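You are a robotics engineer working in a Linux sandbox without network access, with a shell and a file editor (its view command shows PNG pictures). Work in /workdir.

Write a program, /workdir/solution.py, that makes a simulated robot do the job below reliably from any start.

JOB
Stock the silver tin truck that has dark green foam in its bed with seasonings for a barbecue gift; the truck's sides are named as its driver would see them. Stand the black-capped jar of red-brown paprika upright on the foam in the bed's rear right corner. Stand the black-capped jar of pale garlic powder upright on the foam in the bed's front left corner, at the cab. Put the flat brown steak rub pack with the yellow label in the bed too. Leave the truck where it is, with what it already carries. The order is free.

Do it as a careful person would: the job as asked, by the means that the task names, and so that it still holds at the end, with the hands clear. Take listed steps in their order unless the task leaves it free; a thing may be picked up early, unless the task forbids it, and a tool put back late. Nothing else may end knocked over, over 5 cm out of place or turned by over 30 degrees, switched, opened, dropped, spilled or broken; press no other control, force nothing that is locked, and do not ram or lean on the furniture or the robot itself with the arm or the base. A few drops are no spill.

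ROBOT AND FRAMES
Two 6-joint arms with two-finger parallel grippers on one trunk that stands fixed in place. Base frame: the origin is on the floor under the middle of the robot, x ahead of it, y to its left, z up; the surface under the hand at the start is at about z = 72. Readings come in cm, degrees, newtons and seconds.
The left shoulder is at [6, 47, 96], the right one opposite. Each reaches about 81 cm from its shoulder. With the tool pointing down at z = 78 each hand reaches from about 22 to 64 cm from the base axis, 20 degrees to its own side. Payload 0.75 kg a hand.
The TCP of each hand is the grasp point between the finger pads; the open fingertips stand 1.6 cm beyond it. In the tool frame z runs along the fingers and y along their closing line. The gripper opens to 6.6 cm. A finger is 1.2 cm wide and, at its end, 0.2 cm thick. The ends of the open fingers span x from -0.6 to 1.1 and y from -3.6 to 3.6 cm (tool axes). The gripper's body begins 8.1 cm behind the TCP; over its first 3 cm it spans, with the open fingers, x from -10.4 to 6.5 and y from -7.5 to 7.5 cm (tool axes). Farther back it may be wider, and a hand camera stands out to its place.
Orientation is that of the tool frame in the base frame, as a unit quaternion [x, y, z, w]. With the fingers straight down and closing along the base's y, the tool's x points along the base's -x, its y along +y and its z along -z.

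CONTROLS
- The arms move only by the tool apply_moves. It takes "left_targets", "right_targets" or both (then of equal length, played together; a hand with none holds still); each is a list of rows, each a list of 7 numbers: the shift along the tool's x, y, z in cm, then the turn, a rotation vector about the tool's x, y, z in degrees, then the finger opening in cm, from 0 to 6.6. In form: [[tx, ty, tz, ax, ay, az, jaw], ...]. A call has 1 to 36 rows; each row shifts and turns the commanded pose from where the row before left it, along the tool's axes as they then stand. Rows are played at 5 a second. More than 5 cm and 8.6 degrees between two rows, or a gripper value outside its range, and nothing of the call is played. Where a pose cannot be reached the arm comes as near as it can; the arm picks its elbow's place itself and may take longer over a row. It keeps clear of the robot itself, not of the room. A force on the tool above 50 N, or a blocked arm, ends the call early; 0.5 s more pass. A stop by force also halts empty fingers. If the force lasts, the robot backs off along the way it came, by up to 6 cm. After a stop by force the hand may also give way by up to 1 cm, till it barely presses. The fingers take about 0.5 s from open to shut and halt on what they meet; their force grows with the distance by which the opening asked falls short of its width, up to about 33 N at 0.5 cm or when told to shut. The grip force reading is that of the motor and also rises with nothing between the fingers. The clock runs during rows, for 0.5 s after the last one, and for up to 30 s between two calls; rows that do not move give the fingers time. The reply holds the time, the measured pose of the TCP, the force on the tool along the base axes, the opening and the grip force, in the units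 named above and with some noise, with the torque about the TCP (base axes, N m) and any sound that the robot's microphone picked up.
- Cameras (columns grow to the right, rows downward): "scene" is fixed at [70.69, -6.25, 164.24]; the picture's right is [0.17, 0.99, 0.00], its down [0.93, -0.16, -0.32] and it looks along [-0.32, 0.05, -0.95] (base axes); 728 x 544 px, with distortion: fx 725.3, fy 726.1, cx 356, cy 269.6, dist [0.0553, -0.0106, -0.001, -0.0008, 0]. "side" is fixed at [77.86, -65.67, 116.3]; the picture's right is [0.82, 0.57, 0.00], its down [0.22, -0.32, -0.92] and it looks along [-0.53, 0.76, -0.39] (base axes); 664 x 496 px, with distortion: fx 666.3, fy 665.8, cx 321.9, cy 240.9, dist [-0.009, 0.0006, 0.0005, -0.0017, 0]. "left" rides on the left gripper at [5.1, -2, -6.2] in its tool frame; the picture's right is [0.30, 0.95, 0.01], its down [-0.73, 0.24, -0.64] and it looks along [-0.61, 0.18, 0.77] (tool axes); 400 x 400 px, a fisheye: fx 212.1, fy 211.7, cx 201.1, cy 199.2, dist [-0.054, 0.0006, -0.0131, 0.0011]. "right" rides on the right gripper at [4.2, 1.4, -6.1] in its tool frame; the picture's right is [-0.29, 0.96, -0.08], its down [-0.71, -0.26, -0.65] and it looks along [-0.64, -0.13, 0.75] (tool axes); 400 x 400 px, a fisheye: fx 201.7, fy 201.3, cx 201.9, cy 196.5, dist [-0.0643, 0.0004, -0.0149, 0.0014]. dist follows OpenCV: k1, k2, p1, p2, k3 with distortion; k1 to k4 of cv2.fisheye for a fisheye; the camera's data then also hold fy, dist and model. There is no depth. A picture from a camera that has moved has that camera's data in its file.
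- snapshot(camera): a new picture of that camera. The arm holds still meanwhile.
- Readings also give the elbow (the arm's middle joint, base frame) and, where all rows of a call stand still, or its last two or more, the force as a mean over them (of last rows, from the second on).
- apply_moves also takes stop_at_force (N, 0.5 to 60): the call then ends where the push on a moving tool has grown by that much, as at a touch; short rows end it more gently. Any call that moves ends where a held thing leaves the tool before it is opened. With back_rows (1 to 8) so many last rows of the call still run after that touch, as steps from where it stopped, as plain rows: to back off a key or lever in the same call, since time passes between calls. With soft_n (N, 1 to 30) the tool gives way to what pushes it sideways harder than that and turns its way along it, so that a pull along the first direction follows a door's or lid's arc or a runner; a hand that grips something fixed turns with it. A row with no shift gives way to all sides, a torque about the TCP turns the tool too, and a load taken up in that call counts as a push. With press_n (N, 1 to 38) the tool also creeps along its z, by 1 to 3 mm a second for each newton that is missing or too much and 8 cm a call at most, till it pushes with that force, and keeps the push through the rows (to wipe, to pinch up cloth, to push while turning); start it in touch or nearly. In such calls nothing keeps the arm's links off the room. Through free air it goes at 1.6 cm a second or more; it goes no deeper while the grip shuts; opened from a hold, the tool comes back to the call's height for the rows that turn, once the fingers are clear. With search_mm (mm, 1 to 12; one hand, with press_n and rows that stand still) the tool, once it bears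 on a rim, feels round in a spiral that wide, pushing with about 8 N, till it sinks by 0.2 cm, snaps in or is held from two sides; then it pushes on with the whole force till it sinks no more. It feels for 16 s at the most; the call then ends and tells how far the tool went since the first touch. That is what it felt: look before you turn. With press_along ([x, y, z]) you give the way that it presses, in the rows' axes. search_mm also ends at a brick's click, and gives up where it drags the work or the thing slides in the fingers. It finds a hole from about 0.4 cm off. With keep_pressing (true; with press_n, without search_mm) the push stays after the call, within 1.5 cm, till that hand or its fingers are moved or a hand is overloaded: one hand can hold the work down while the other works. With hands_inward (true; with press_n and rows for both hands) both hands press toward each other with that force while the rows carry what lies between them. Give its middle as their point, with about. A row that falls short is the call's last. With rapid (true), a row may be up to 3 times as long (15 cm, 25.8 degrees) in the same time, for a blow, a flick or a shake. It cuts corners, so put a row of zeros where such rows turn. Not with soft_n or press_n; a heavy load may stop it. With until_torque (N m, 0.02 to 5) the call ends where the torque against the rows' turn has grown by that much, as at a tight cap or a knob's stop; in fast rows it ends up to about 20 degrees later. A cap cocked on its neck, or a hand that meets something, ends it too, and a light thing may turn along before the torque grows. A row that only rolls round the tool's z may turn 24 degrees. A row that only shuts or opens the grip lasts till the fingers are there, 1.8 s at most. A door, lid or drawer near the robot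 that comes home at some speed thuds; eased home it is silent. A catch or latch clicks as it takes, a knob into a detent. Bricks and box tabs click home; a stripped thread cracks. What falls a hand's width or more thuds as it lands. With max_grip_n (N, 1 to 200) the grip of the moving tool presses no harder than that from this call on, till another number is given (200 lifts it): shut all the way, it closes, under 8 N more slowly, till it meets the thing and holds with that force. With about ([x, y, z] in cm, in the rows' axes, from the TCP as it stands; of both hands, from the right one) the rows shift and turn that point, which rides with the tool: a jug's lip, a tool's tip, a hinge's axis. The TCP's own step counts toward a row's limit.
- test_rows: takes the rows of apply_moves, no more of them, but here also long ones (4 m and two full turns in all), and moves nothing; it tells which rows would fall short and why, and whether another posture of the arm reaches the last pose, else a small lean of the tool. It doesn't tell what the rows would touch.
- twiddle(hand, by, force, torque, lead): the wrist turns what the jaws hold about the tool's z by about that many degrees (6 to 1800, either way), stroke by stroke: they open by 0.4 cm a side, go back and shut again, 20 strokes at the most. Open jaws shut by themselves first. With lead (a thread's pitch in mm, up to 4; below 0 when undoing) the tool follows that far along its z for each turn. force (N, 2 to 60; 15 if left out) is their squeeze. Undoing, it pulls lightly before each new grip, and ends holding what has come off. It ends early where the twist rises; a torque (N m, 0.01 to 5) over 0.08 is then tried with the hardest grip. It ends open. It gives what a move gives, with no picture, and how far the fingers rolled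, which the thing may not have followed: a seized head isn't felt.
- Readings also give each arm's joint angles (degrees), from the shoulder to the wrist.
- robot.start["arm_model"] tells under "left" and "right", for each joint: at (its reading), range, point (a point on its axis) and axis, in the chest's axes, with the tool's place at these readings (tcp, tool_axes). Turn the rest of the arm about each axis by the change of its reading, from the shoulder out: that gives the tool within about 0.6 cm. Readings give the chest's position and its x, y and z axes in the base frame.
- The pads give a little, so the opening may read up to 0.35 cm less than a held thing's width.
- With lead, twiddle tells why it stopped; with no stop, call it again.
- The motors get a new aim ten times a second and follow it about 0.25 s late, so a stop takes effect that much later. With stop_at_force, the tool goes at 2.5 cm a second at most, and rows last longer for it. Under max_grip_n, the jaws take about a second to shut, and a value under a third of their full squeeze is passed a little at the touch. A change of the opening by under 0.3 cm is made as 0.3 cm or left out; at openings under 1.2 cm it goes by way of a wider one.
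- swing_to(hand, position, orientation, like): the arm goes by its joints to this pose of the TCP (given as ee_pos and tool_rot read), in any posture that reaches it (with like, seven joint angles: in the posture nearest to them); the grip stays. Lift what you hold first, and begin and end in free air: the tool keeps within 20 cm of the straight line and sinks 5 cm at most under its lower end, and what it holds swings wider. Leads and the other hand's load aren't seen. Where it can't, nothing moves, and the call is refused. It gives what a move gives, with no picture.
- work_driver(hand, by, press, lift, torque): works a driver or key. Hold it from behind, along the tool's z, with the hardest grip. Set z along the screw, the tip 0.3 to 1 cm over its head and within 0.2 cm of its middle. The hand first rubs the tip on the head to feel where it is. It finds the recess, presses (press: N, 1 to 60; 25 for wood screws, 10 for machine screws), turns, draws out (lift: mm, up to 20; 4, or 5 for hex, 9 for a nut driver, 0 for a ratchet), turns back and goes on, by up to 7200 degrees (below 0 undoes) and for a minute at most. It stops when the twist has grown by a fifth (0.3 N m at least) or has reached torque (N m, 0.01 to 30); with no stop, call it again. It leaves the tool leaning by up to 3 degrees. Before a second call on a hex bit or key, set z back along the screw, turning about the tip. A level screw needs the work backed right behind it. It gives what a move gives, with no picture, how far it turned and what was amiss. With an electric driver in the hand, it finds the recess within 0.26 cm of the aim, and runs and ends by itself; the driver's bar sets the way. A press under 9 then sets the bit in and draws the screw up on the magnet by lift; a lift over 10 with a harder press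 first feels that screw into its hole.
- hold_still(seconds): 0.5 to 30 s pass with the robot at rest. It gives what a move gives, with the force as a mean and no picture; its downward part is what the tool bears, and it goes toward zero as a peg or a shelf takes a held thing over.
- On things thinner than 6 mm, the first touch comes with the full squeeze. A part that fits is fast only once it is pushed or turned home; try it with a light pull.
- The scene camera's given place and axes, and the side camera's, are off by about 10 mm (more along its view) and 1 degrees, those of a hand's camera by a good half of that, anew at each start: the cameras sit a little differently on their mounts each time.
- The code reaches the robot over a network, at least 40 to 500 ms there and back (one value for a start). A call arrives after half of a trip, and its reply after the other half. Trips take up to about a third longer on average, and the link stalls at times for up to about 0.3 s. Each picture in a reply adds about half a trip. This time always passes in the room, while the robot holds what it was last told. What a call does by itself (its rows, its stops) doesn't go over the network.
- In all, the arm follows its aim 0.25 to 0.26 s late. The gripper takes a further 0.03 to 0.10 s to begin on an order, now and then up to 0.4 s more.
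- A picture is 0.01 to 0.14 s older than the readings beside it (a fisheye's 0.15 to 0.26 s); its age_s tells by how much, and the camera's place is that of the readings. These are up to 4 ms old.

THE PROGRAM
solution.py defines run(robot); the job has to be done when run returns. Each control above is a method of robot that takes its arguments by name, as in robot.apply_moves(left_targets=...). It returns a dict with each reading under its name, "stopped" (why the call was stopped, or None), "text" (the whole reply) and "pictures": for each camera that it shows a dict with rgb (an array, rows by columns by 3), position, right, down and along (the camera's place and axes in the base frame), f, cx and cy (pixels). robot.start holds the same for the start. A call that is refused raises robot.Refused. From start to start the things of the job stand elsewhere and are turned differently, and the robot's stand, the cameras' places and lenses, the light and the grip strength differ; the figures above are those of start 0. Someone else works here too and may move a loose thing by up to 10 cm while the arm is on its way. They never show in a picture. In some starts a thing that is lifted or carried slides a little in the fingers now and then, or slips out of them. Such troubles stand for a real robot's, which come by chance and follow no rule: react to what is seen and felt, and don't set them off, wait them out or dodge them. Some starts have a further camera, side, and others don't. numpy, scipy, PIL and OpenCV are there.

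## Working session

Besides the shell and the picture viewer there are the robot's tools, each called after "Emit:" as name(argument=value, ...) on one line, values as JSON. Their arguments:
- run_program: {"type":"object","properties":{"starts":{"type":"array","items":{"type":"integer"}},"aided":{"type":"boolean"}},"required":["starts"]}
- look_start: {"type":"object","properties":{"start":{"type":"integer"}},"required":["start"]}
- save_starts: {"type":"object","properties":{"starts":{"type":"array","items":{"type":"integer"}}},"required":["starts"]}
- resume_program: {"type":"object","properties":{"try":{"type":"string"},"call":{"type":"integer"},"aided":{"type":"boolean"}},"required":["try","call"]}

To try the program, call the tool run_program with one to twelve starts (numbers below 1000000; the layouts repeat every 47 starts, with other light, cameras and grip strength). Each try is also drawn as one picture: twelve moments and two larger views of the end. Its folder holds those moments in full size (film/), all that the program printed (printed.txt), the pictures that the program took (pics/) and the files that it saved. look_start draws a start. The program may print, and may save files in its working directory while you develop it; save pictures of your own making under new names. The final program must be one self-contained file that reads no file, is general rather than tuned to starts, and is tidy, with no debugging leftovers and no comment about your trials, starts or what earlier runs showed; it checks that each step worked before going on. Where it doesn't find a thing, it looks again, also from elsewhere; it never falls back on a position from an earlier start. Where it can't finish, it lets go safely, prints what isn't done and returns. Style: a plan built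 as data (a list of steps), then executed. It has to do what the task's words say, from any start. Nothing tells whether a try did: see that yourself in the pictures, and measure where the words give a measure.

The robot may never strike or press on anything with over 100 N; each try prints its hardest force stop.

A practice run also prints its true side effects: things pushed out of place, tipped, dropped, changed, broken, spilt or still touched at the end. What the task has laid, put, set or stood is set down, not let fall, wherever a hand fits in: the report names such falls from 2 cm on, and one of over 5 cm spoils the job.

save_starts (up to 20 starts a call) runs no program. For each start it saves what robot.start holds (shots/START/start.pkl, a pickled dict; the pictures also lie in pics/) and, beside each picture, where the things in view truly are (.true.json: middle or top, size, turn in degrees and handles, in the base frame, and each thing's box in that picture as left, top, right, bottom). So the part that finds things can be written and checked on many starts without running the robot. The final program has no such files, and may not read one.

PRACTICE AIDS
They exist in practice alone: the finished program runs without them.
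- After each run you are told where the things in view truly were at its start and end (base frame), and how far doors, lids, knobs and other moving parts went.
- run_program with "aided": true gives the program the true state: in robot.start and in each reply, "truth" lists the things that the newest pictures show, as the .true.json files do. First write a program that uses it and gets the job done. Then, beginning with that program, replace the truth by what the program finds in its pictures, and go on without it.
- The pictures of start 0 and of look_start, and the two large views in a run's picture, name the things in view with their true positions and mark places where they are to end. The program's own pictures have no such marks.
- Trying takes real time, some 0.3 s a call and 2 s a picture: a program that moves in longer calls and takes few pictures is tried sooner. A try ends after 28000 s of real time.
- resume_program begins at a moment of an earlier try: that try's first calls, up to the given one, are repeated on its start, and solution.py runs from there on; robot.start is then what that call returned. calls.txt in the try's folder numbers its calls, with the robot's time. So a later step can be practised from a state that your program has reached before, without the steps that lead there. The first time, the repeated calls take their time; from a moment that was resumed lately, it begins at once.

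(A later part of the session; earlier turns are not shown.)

View /workdir/view/m1.png

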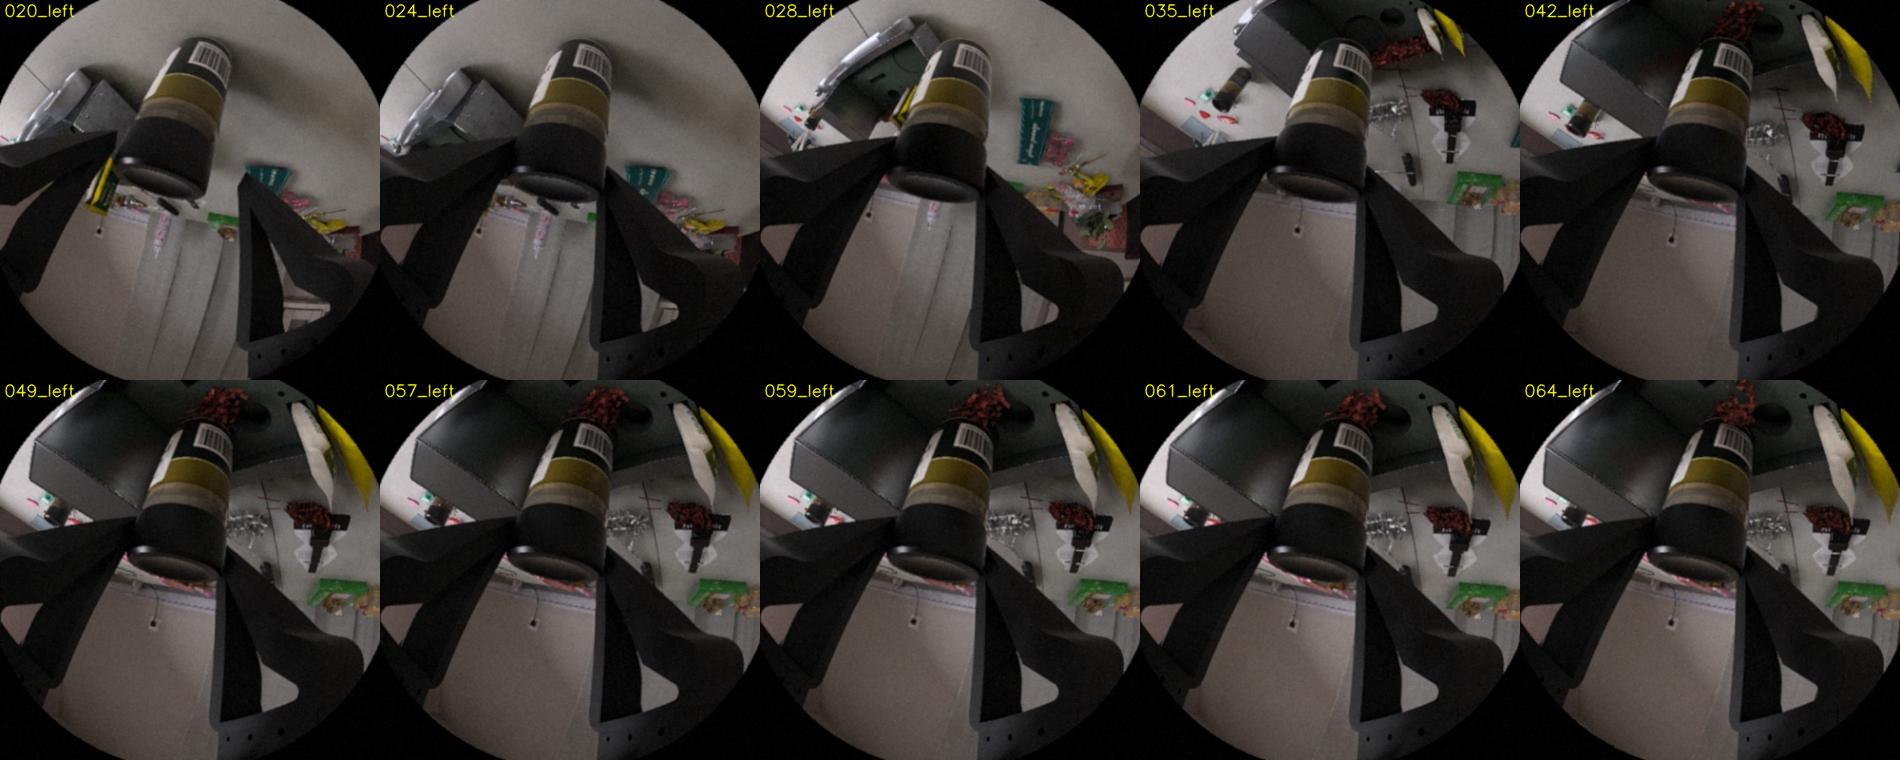

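View /workdir/runs/005_start8/film.png

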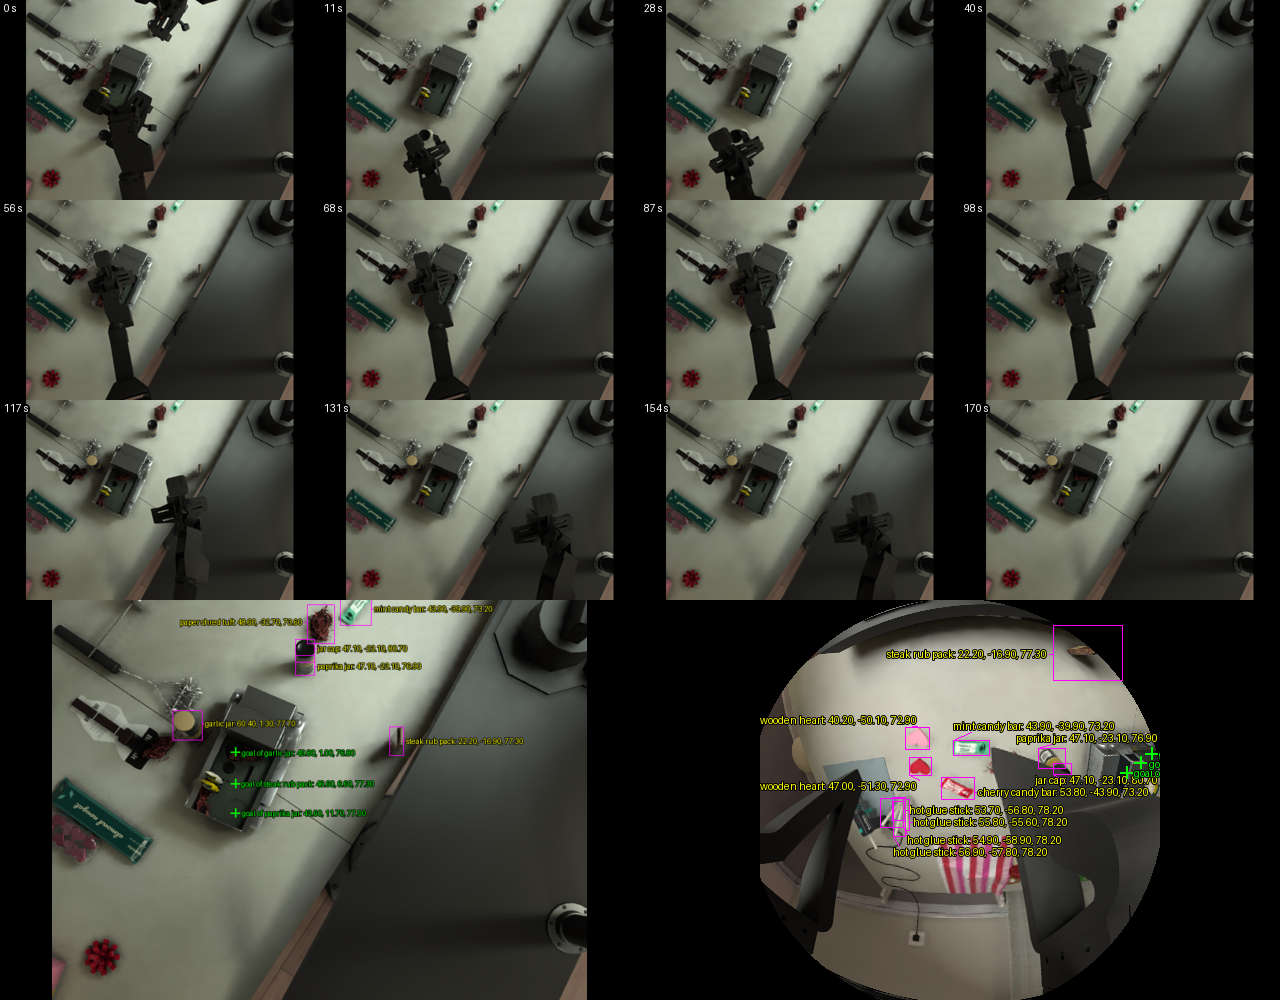

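```bash
cd /workdir && ls -la . dev runs view | head -120 && cat dev/base0.py
```

```text
.:
total 40
drwxr-xr-x  8 agent agent 4096 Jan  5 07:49 .
drwxr-xr-x 22 root  root  4096 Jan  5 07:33 ..
drwxr-xr-x  2 agent agent 4096 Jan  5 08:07 dev
drwxr-xr-x  2 agent agent 4096 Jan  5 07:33 pics
drwxr-xr-x  7 agent agent 4096 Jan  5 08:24 runs
drwxr-xr-x 36 agent agent 4096 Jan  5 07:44 shots
-rw-r--r--  1 agent agent 6069 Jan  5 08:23 solution.py
drwxr-xr-x  3 agent agent 4096 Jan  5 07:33 start0
drwxr-xr-x  2 agent agent 4096 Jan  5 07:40 view

dev:
total 39244
drwxr-xr-x 2 agent agent     4096 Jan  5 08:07 .
drwxr-xr-x 8 agent agent     4096 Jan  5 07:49 ..
-rw-r--r-- 1 agent agent     4702 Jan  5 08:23 base0.py
-rw-r--r-- 1 agent agent 40126827 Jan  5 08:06 calib.pkl
-rw-r--r-- 1 agent agent     2436 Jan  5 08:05 calib.py
-rw-r--r-- 1 agent agent     1989 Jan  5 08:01 cam.py
-rw-r--r-- 1 agent agent      729 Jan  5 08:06 err.py
-rw-r--r-- 1 agent agent      459 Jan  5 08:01 lg.py
-rw-r--r-- 1 agent agent      924 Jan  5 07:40 mont.py
-rw-r--r-- 1 agent agent      572 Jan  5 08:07 show.py
-rw-r--r-- 1 agent agent      800 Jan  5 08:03 tab.py
-rw-r--r-- 1 agent agent      804 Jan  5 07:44 tab2.py
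-rw-r--r-- 1 agent agent     6619 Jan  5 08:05 tm.py

runs:
total 28
drwxr-xr-x 7 agent agent 4096 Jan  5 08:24 .
drwxr-xr-x 8 agent agent 4096 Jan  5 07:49 ..
drwxr-xr-x 4 agent agent 4096 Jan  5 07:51 003_start1
drwxr-xr-x 4 agent agent 4096 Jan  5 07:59 004_start3
drwxr-xr-x 4 agent agent 4096 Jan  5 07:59 004_start5
drwxr-xr-x 4 agent agent 4096 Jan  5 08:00 004_start8
drwxr-xr-x 4 agent agent 4096 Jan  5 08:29 005_start8

view:
total 6788
drwxr-xr-x 2 agent agent    4096 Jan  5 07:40 .
drwxr-xr-x 8 agent agent    4096 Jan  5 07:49 ..
-rw-r--r-- 1 agent agent 1013429 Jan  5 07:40 a.png
-rw-r--r-- 1 agent agent 2088819 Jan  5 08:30 m1.png
-rw-r--r-- 1 agent agent 3835591 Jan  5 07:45 m2.png
import numpy as np, pickle, time
from scipy.spatial.transform import Rotation as Ro
def rot(v): return Ro.from_rotvec(v).as_matrix()
def about(axis,deg): return Ro.from_euler(axis,deg,degrees=True).as_matrix()
def tool(az,tilt,roll=0): return about('z',az)@about('y',-tilt)@np.diag([-1.,1,-1])@about('z',roll)
class Chain:
    def __init__(s,m,chest):
        k=[i for i,a in enumerate(m['axis']) if np.linalg.norm(a)>.5]; s.k=k
        s.at=np.array(m['at'])[k]; s.pt=np.array(m['point'])[k]+chest; s.ax=np.array(m['axis'])[k]; s.ax/=np.linalg.norm(s.ax,axis=1)[:,None]
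        s.tcp=np.array(m['tcp'])+chest; s.R=Ro.from_matrix(np.array(m['tool_axes']).T).as_matrix(); s.range=np.array(m['range'])[k]
    def fk(s,q,jac=False):
        R=np.eye(3);t=np.zeros(3);A=[];P=[]
        for i in range(6):
            A.append(R@s.ax[i]);P.append(R@s.pt[i]+t)
            Q=rot(s.ax[i]*np.radians(q[i]-s.at[i])); t=t+R@(s.pt[i]-Q@s.pt[i]); R=R@Q
        p=R@s.tcp+t; R=R@s.R
        if jac: return p,R,np.vstack([np.cross(A,p-np.array(P)).T,np.array(A).T])
        return p,R
    def ik(s,p,R,q):
        q=np.array(q,float)
        for _ in range(40):
            a,B,J=s.fk(q,True); e=np.r_[p-a,20*Ro.from_matrix(R@B.T).as_rotvec()]; J[3:]*=20
            if np.linalg.norm(e)<1e-4: break
            d=np.degrees(np.linalg.solve(J.T@J+.3*np.eye(6),J.T@e)); q+=d*min(1,20/np.abs(d).max())
        return q
class Rig:
    def __init__(s,robot):
        s.robot=robot;s.r=robot.start;s.LOG=[dict(kind='start',r=robot.start)]
        s.ch={h:Chain(robot.start['arm_model'][h],np.array([0,0,96.])) for h in('left','right')}
        s.cmd={h:s.pose(h) for h in s.ch}; s.jaw={h:6.6 for h in s.ch}; s.T={}
        s.truth(robot.start)
    def truth(s,r):
        for t in r.get('truth',[]): s.T[t['name']]=t
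    def pose(s,h): return np.array(s.r[h+'_ee_pos']),Ro.from_quat(s.r[h+'_tool_rot']).as_matrix()
    def q(s,h): return np.array(s.r[h+'_joint angles'])[s.ch[h].k]
    def radial(s,h,p): d=np.array(p)[:2]-s.ch[h].pt[1][:2]; return np.degrees(np.arctan2(d[1],d[0]))
    def reach(s,h,p,R): return np.linalg.norm(np.array(p)-20*R[:,2]-s.ch[h].pt[1])
    def go(s,h,p=None,R=None,jaw=None,step=3,hold=0,quiet=False,**kw):
        p0,R0=s.cmd[h]; p=p0 if p is None else np.array(p,float); R=R0 if R is None else R
        if s.reach(h,p,R)>59.6: print('skip',h,p,s.reach(h,p,R)); return None
        if jaw is not None: s.jaw[h]=jaw
        rv=Ro.from_matrix(R0.T@R).as_rotvec()
        n=int(min(36-hold,max(1,np.ceil(np.linalg.norm(p-p0)/step),np.ceil(np.degrees(np.linalg.norm(rv))/7))))
        rows=[[float(x) for x in [*((R0@rot(rv*i/n)).T@(p-p0)/n),*np.degrees(rv/n),s.jaw[h]]] for i in range(n)]+[[0]*6+[s.jaw[h]]]*hold
        s.cmd[h]=(p,R); r=s.r=s.robot.apply_moves(**{h+'_targets':rows},**kw); s.truth(r)
        a,A=s.pose(h); qc=s.ch[h].ik(p,R,s.q(h))
        if not quiet: print(h[0],np.round(p,1),'e',np.round(a-p,2),'q',s.q(h),'dq',np.round(s.q(h)-qc,2),'F',r[h+'_contact_force'],r[h+'_opening'],r['stopped'] or '')
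        s.LOG.append(dict(kind='go',r=r,h=h,cmd=(p,R),qc=qc,q=s.q(h)))
        return r
    def snap(s,c,tag=''):
        r=s.robot.snapshot(camera=c); s.truth(r); s.LOG.append(dict(kind='snap',r=r,cam=c,tag=tag,last=s.r)); return r
    def save(s): pickle.dump(s.LOG,open('log.pkl','wb'))
np.set_printoptions(suppress=True,linewidth=200)
SLACK=np.array([.2,.9,.45,.2,.3,.3])
class Rig2(Rig):
    def __init__(s,robot):
        super().__init__(robot); s.s={h:np.zeros(6) for h in s.ch}; s.out=open('out.txt','w')
    def pr(s,*a): print(*a,file=s.out,flush=True)
    def qq(s,h): return s.ch[h].ik(*s.pose(h),s.q(h))
    def mv(s,h,p,R,jaw=None,step=2.5,**kw):
        ch=s.ch[h]; q=s.qq(h); qt=ch.ik(np.array(p,float),R,q); e=qt-q
        st=np.where(abs(e)>.07,np.sign(e)*np.maximum(SLACK,np.sign(e)*s.s[h]),s.s[h])
        s.cmd[h]=ch.fk(q+s.s[h]); pc,Rc=ch.fk(qt+st)
        r=s.go(h,pc,Rc,jaw,step,quiet=True,**kw); q2=s.qq(h); st=qt+st-q2
        s.s[h]=np.where(abs(q2-q)>.8,np.sign(q2-q)*SLACK,st)
        s.pr(h[0],np.round(p,2),'e',np.round(s.pose(h)[0]-p,2),'want',np.round(e,2),'got',np.round(q2-q,2),'F',r[h+'_contact_force'],r['stopped'] or '')
        return np.linalg.norm(s.pose(h)[0]-p)
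    def settle(s,h,p,R,tol=.1,n=5):
        for i in range(n):
            if s.mv(h,p,R)<tol: break
    def grip(s,h,j,**kw):
        r=s.go(h,jaw=j,hold=2,quiet=True,**kw); s.pr('grip',j,r[h+'_opening'],r[h+'_gripper_force'],s.pose(h)[0],r['text'].split('\n')[-1][:80])
    def tr(s,h,n,tag):
        s.snap(h,tag); t=s.T[n]; s.pr('  TRUE',tag,n,t['centre'],'tilt',t.get('tilt'),t.get('foot_top_z'),'bed',s.T['gift truck bed']['top']); return np.array(t['centre'])
```

```bash
cd /workdir && cat dev/cam.py dev/tm.py dev/lg.py dev/tab.py dev/mont.py
```

```text
import numpy as np, cv2
from scipy.spatial.transform import Rotation as Ro
def rot(v): return cv2.Rodrigues(np.asarray(v,float))[0]
def about(axis,deg): return Ro.from_euler(axis,deg,degrees=True).as_matrix()
class Cam:
    def __init__(s,p):
        s.rgb=p['rgb']; s.p=np.array(p['position'],float); s.R=Ro.from_matrix(np.column_stack([p['right'],p['down'],p['along']])).as_matrix()
        s.f=np.array([p['f'],p['fy']]); s.c=np.array([p['cx'],p['cy']]); s.d=np.array(p['dist']); s.fish=p['model']=='fisheye'
    def lens(s,X):
        if s.fish:
            r=np.hypot(X[...,0],X[...,1])+1e-9; t=np.arctan2(r,X[...,2]); u=np.minimum(t,1.3)**2; k=s.d
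            return X[...,:2]*(t*(1+u*(k[0]+u*(k[1]+u*(k[2]+u*k[3]))))/r)[...,None]*s.f+s.c
        x=X[...,0]/X[...,2];y=X[...,1]/X[...,2];r=x*x+y*y;k1,k2,p1,p2,k3=s.d;g=1+r*(k1+r*(k2+r*k3))
        return np.stack([x*g+2*p1*x*y+p2*(r+2*x*x),y*g+p1*(r+2*y*y)+2*p2*x*y],-1)*s.f+s.c
    def proj(s,X): return s.lens((np.asarray(X,float)-s.p)@s.R)
    def dirs(s,uv):
        uv=np.asarray(uv,float); K=np.array([[s.f[0],0,s.c[0]],[0,s.f[1],s.c[1]],[0,0,1]])
        n=(cv2.fisheye.undistortPoints if s.fish else cv2.undistortPoints)(uv.reshape(-1,1,2),K,s.d).reshape(uv.shape)
        d=np.concatenate([n,np.ones(n.shape[:-1]+(1,))],-1); return d/np.linalg.norm(d,axis=-1,keepdims=True)
    def at(s,uv,z):
        d=s.dirs(uv)@s.R.T; return s.p+d*((z-s.p[2])/d[...,2])[...,None]
def zoom(img,box,k,g=.7,grid=20):
    x0,y0,x1,y1=box; o=cv2.resize((255*(img[y0:y1,x0:x1,::-1]/255.)**g).astype(np.uint8),None,fx=k,fy=k,interpolation=cv2.INTER_CUBIC)
    if grid:
        for x in range((x0//grid+1)*grid,x1,grid):
            cv2.putText(o,str(x),(int((x-x0+.5)*k)-12,12),0,.4,(255,0,0),1)
            for y in range((y0//grid+1)*grid,y1,grid): cv2.circle(o,(int((x-x0+.5)*k),int((y-y0+.5)*k)),1,(255,120,0),-1)
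        for y in range((y0//grid+1)*grid,y1,grid): cv2.putText(o,str(y),(0,int((y-y0+.5)*k)+4),0,.4,(255,0,0),1)
    return o
import sys; sys.path.insert(0,'/workdir/dev')
from cam import *
from lg import *
from tab import truth
P0=dict(wy=5.2,wz=1.5,oy=6.33,oz=1.9,xr=-7.9,xf=7.95,cx0=8.05,cx1=12.65,cy=5.25,cz=6.85,hx=17.9,hy=5.05,hz=3.8,s0=.59,s1=4.38,sy0=-2.14,sy1=-1.37,ox=2.25,oyy=2.33,orr=1.18,
  rx=-5.22,ry=-2.4,rr=2.72,fx=5.76,fy=2.63,fr=2.2,tz=1.5,bz=-3.3,fy0=5.1)
P0.update({'wy': 5.15, 'wz': 1.36, 'oy': 6.34, 'oz': 1.76, 'xr': -7.85, 'xf': 7.89, 'cx0': 7.93, 'cx1': 12.64, 'cy': 5.23, 'cz': 6.72, 'hx': 17.82, 'hy': 5.04, 'hz': 3.6, 's0': 0.6, 's1': 4.35, 'sy0': -2.02, 'sy1': -1.29, 'ox': 2.2, 'oyy': 2.43, 'orr': 1.14, 'rx': -5.22, 'ry': -2.38, 'rr': 2.75, 'fx': 5.76, 'fy': 2.65, 'fr': 2.04, 'tz': 1.46, 'bz': -3.43})
def truck_edges(m,step=.35):
    E=[]
    def line(a,b,dark=None,w=1):
        a,b=np.array(a,float),np.array(b,float); n=NN.setdefault(len(E),max(2,int(np.linalg.norm(b-a)/step))); t=(np.arange(n)+.5)[:,None]/n
        E.append((a+t*(b-a),np.tile((b-a)/np.linalg.norm(b-a),(n,1)),np.tile(dark if dark is not None else [0,0,0],(n,1)),np.full(n,w),np.full(n,len(E))))
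    def ring(x,y,r,w=1):
        n=NN.setdefault(len(E),int(6.28*r/step)); a=np.arange(n)*2*np.pi/n; u=np.c_[np.cos(a),np.sin(a),0*a]
        E.append((u*r+[x,y,0],np.c_[-np.sin(a),np.cos(a),0*a],-u,np.full(n,w),np.full(n,len(E))))
    g=type('o',(),m)
    for s in(-1,1):
        line([g.xr,s*g.wy,g.wz],[g.xf,s*g.wy,g.wz],[0,-s,-.3])
        line([g.xr,s*g.oy,g.oz],[g.xf,s*g.oy,g.oz])
        line([g.xr,s*g.wy,g.wz],[g.xr,s*g.oy,g.oz]); line([g.xf,s*g.wy,g.wz],[g.xf,s*g.oy,g.oz])
        line([g.cx0,s*g.cy,g.cz],[g.cx1,s*g.cy,g.cz])
        line([g.cx0,s*g.cy,g.wz+.3],[g.cx0,s*g.cy,g.cz])
        line([g.cx1+.3,s*g.hy,g.hz],[g.hx,s*g.hy,g.hz])
        line([g.xr,s*g.wy,g.bz],[g.xr,s*g.wy,g.wz])
    line([g.xr,-g.wy,g.tz],[g.xr,g.wy,g.tz],[1,0,0]); line([g.xr,-g.wy,g.bz],[g.xr,g.wy,g.bz])
    for x in(g.cx0,g.cx1): line([x,-g.cy,g.cz],[x,g.cy,g.cz])
    line([g.hx,-g.hy,g.hz],[g.hx,g.hy,g.hz])
    line([g.s0,g.sy0,0],[g.s1,g.sy0,0],[0,1,0],2); line([g.s0,g.sy1,0],[g.s1,g.sy1,0],[0,-1,0],2)
    line([g.s0,g.sy0,0],[g.s0,g.sy1,0],[1,0,0],3); line([g.s1,g.sy0,0],[g.s1,g.sy1,0],[-1,0,0],3)
    ring(g.ox,g.oyy,g.orr,1.5); ring(g.rx,g.ry,g.rr,.5); ring(g.fx,g.fy,g.fr)
    return [np.concatenate(x) for x in zip(*E)]
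NN={}
BOX=np.array([[[8.2,-5.1,-3],[12.5,5.1,6.7]],[[12.5,-4.9,-3],[17.7,4.9,3.4]],[[-7.8,-5.1,-3.1],[8.2,5.1,-.1]],[[-7.9,-5.2,-1],[-7.85,5.2,1.4]],[[-7.8,5.2,-1],[7.9,5.25,1.4]],[[-7.8,-5.25,-1],[7.9,-5.2,1.4]],[[-7.8,5.6,1.55],[7.9,6.2,1.6]],[[-7.8,-6.2,1.55],[7.9,-5.6,1.6]],[[-3.5,2.1,0],[0,5.1,6.7]],[[-7.9,3.4,0],[6,6.3,2.6]]])
def visible(X,eye,boxes=BOX):
    d=eye-X; d/=np.linalg.norm(d,axis=1)[:,None]; d=np.where(abs(d)<1e-9,1e-9,d)
    t=(boxes[None]-X[:,None,None])/d[:,None,None]
    lo=t.min(2).max(2); hi=t.max(2).min(2)
    return ~((hi>np.maximum(lo,.25))).any(1)
def prep(c):
    g=c.rgb.astype(np.float32).mean(2); c.G=cv2.GaussianBlur(g,(0,0),.7); c.L=np.log(c.G+18)
    c.gx=cv2.Sobel(c.L,cv2.CV_32F,1,0)/8; c.gy=cv2.Sobel(c.L,cv2.CV_32F,0,1)/8
    c.ok=np.ones(g.shape,np.float32); c.ok[:3]=c.ok[-3:]=0; c.ok[:,:3]=c.ok[:,-3:]=0
    if c.fish:
        y,x=np.mgrid[:400,:400]; c.ok*=np.hypot(x-c.c[0],y-c.c[1])<192
    return c
def samp(I,uv):
    sh=uv.shape[:-1]; u=uv.reshape(sh[0],-1,2).astype(np.float32)
    return cv2.remap(I,u,None,cv2.INTER_LINEAR).reshape(sh+I.shape[2:])
def frame(c,X,T,D):
    u=c.lens(X); t=c.lens(X+.02*T)-u; t/=np.linalg.norm(t,axis=1)[:,None]+1e-12; n=t@[[0,1],[-1,0]]
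    sg=np.sign(np.round(((c.lens(X+.02*D)-u)*n).sum(1),6)); n=np.where(sg[:,None]>0,-n,n)
    return u,t,n,sg!=0
def resp(c,uv,n,pol):
    g=samp(c.gx,uv)*n[...,0]+samp(c.gy,uv)*n[...,1]
    return np.where(pol,g,abs(g))*samp(c.ok,uv)
def search(c,u,t,n,pol,r):
    o=np.arange(-r-1,r+1.1,.5)
    uv=u[:,None,None]+o[None,:,None,None]*n[:,None,None]+np.array([-1.5,0,1.5])[None,None,:,None]*t[:,None,None]
    I=samp(c.G,uv).mean(2); ok=samp(c.ok,uv).min(2)[:,1:-1]>.9
    g=I[:,2:]-I[:,:-2]; g=np.where(pol[:,None],g,abs(g)); o=o[1:-1]; s=g/(I[:,1:-1]+18)*ok
    pk=(g[:,1:-1]>=g[:,:-2])&(g[:,1:-1]>g[:,2:])&(s[:,1:-1]>.012)
    sc=np.where(pk,np.sqrt(abs(s[:,1:-1]))*np.exp(-.5*(o[1:-1]/r)**2),0); k=sc.argmax(1)+1; i=np.arange(len(u))
    a,b,d=g[i,k-1],g[i,k],g[i,k+1]; off=o[k]+.25*(a-d)/np.minimum(a-2*b+d,-1e-6)
    w=np.where(sc.max(1)>0,np.clip(s[i,k]/.07,0,1),0)
    return np.where(w>0,off,0),w
def tocam(x,R0,t0,X):
    return (X@rot(x[:3]).T+x[3:6])@R0.T+t0
def fit(c,R0,t0,m=P0,coarse=True,ang=8):
    X,T,D,W,G=truck_edges(m); v=visible(X,-R0.T@t0); X,T,D,W=X[v],T[v],D[v],W[v]
    if coarse:
        Xc=X@R0.T+t0; u,t,n,pol=frame(c,Xc,T@R0.T,D@R0.T); mid=t0/np.linalg.norm(t0); e1=np.cross(mid,[0,1,0]); e1/=np.linalg.norm(e1); e2=np.cross(mid,e1)
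        st=2/c.f[0]; a=np.arange(-np.radians(ang),np.radians(ang),st)
        J=np.stack([(c.lens(Xc@rot(e*1e-3).T)-u)/1e-3 for e in(e1,e2,mid)]+[(c.lens(Xc+t0*1e-3)-u)/1e-3])
        H=np.stack(np.meshgrid(a,a,np.radians([-4,-2,0,2,4] if c.fish else [0]),[-.06,-.03,0,.03,.06] if c.fish else [0]),-1).reshape(-1,4)
        sc=np.concatenate([(np.sqrt(np.clip(resp(c,u+np.tensordot(h,J,1),n,pol),0,.1))*W).sum(1) for h in np.array_split(H,8)]); h=H[sc.argmax()]
        Q=rot(h[0]*e1+h[1]*e2+h[2]*mid); R0=Q@R0; t0=Q@t0*(1+h[3])
    for r in(5,4,3,2.5,2,2):
        u,t,n,pol=frame(c,X@R0.T+t0,T@R0.T,D@R0.T); off,w=search(c,u,t,n,pol,r)
        J=np.stack([((c.lens(tocam(e*1e-4,R0,t0,X))-u)*n).sum(1)/1e-4 for e in np.eye(6)],1); x=np.zeros(6)
        for _ in range(6):
            ww=w*W/(1+((off-J@x)/(r*.3))**2)**2
            x=np.linalg.solve((J.T*ww)@J+np.diag([300]*3+[.3]*3),(J.T*ww)@off)
        t0=R0@x[3:]+t0; R0=R0@rot(x[:3])
    inn=samp(c.ok,u[:,None])[:,0]>.5
    return R0,t0,dict(v=v,tgt=u+off[:,None]*n,n=n,w=w*W,res=off-J@x,u=u,q=(w*(abs(off-J@x)<.8))[inn].mean() if inn.any() else 0)
def draw(c,R,t,m=P0,k=1):
    X,T,D,W,G=truck_edges(m); v=visible(X,-R.T@t); o=cv2.resize(bgr({'rgb':c.rgb},.7),None,fx=k,fy=k,interpolation=cv2.INTER_CUBIC)
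    for p in c.lens(X[v]@R.T+t): cv2.circle(o,tuple(int(z) for z in np.round((p+.5)*k-.5)),1,(0,255,0),-1)
    return o
def truepose(s):
    D=truth(s); b=D['gift truck bed'][0]; g=D['garlic jar'][0]
    a=np.array(D["truck bed's front left corner"][0]['top'])-D["truck bed's rear right corner"][0]['top']
    yaw=np.clip(np.degrees(np.arctan2(a[1],a[0])-np.arctan2(5.03,10.98)),b['yaw']-.5,b['yaw']+.5)*.5+.5*b['yaw']
    sc=D['tin gift truck'][0]['size'][0]/27 if 'tin gift truck' in D else b['size'][0]/15.5
    return np.array(b['top']),about('z',yaw),sc
import pickle,sys,cv2,numpy as np
sys.path.insert(0,'/workdir/dev')
from mont import montage
def snaps(run,tag=None):
    L=pickle.load(open(f'/workdir/runs/{run}/log.pkl','rb'))
    return [dict(pic=e['r']['pictures'][e['cam']],cam=e['cam'],tag=e['tag'],last=e['last'],truth=e['r'].get('truth'),i=i) for i,e in enumerate(L) if e['kind']=='snap' and (tag is None or e['tag'] in tag)]
def bgr(p,g=1): return (255*(p['rgb'][...,::-1]/255.)**g).astype(np.uint8)
import json,glob,pickle,os,sys
import numpy as np
def truth(s):
    T={}
    for f in sorted(glob.glob(f'/workdir/shots/{s}/pics/*.true.json')):
        for t in json.load(open(f))['things']:
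            k=(t['name'],tuple(t.get('centre',t.get('top'))))
            T[k]=t
    D={}
    for (n,_),t in T.items(): D.setdefault(n,[]).append(t)
    return D
if __name__=='__main__':
  for s in sorted(int(x) for x in os.listdir('shots')):
    D=truth(s); d=pickle.load(open(f'shots/{s}/start.pkl','rb'))
    def g(n):
        if n not in D: return '-'
        t=D[n][0]; return f"{t.get('centre',t.get('top'))} {t['size']} y{t['yaw']:.0f} t{t.get('tilt','')}".replace(', ',',')
    print(s,'side' in d['pictures'],'T',g('tin gift truck'),'P',g('paprika jar'),'G',g('garlic jar'),'S',g('steak rub pack'))
import sys, cv2, numpy as np
def montage(ims, cols, scale=1.0, labels=None):
    out=[]
    h=max(i.shape[0] for i in ims); w=max(i.shape[1] for i in ims)
    for k,i in enumerate(ims):
        if i.ndim==2: i=cv2.cvtColor(i,cv2.COLOR_GRAY2BGR)
        c=np.zeros((h,w,3),np.uint8); c[:i.shape[0],:i.shape[1]]=i
        c=cv2.resize(c,None,fx=scale,fy=scale,interpolation=cv2.INTER_AREA if scale<1 else cv2.INTER_CUBIC)
        if labels: cv2.putText(c,str(labels[k]),(4,16),0,0.55,(0,255,255),1,cv2.LINE_AA)
        out.append(c)
    while len(out)%cols: out.append(np.zeros_like(out[0]))
    return np.vstack([np.hstack(out[r:r+cols]) for r in range(0,len(out),cols)])
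if __name__=='__main__':
    o,cols,sc=sys.argv[1],int(sys.argv[2]),float(sys.argv[3])
    fs=sys.argv[4:]
    cv2.imwrite(o,montage([cv2.imread(f) for f in fs],cols,sc,[f.replace('shots/','').replace('/pics','').replace('.png','')[-28:] for f in fs]))
```

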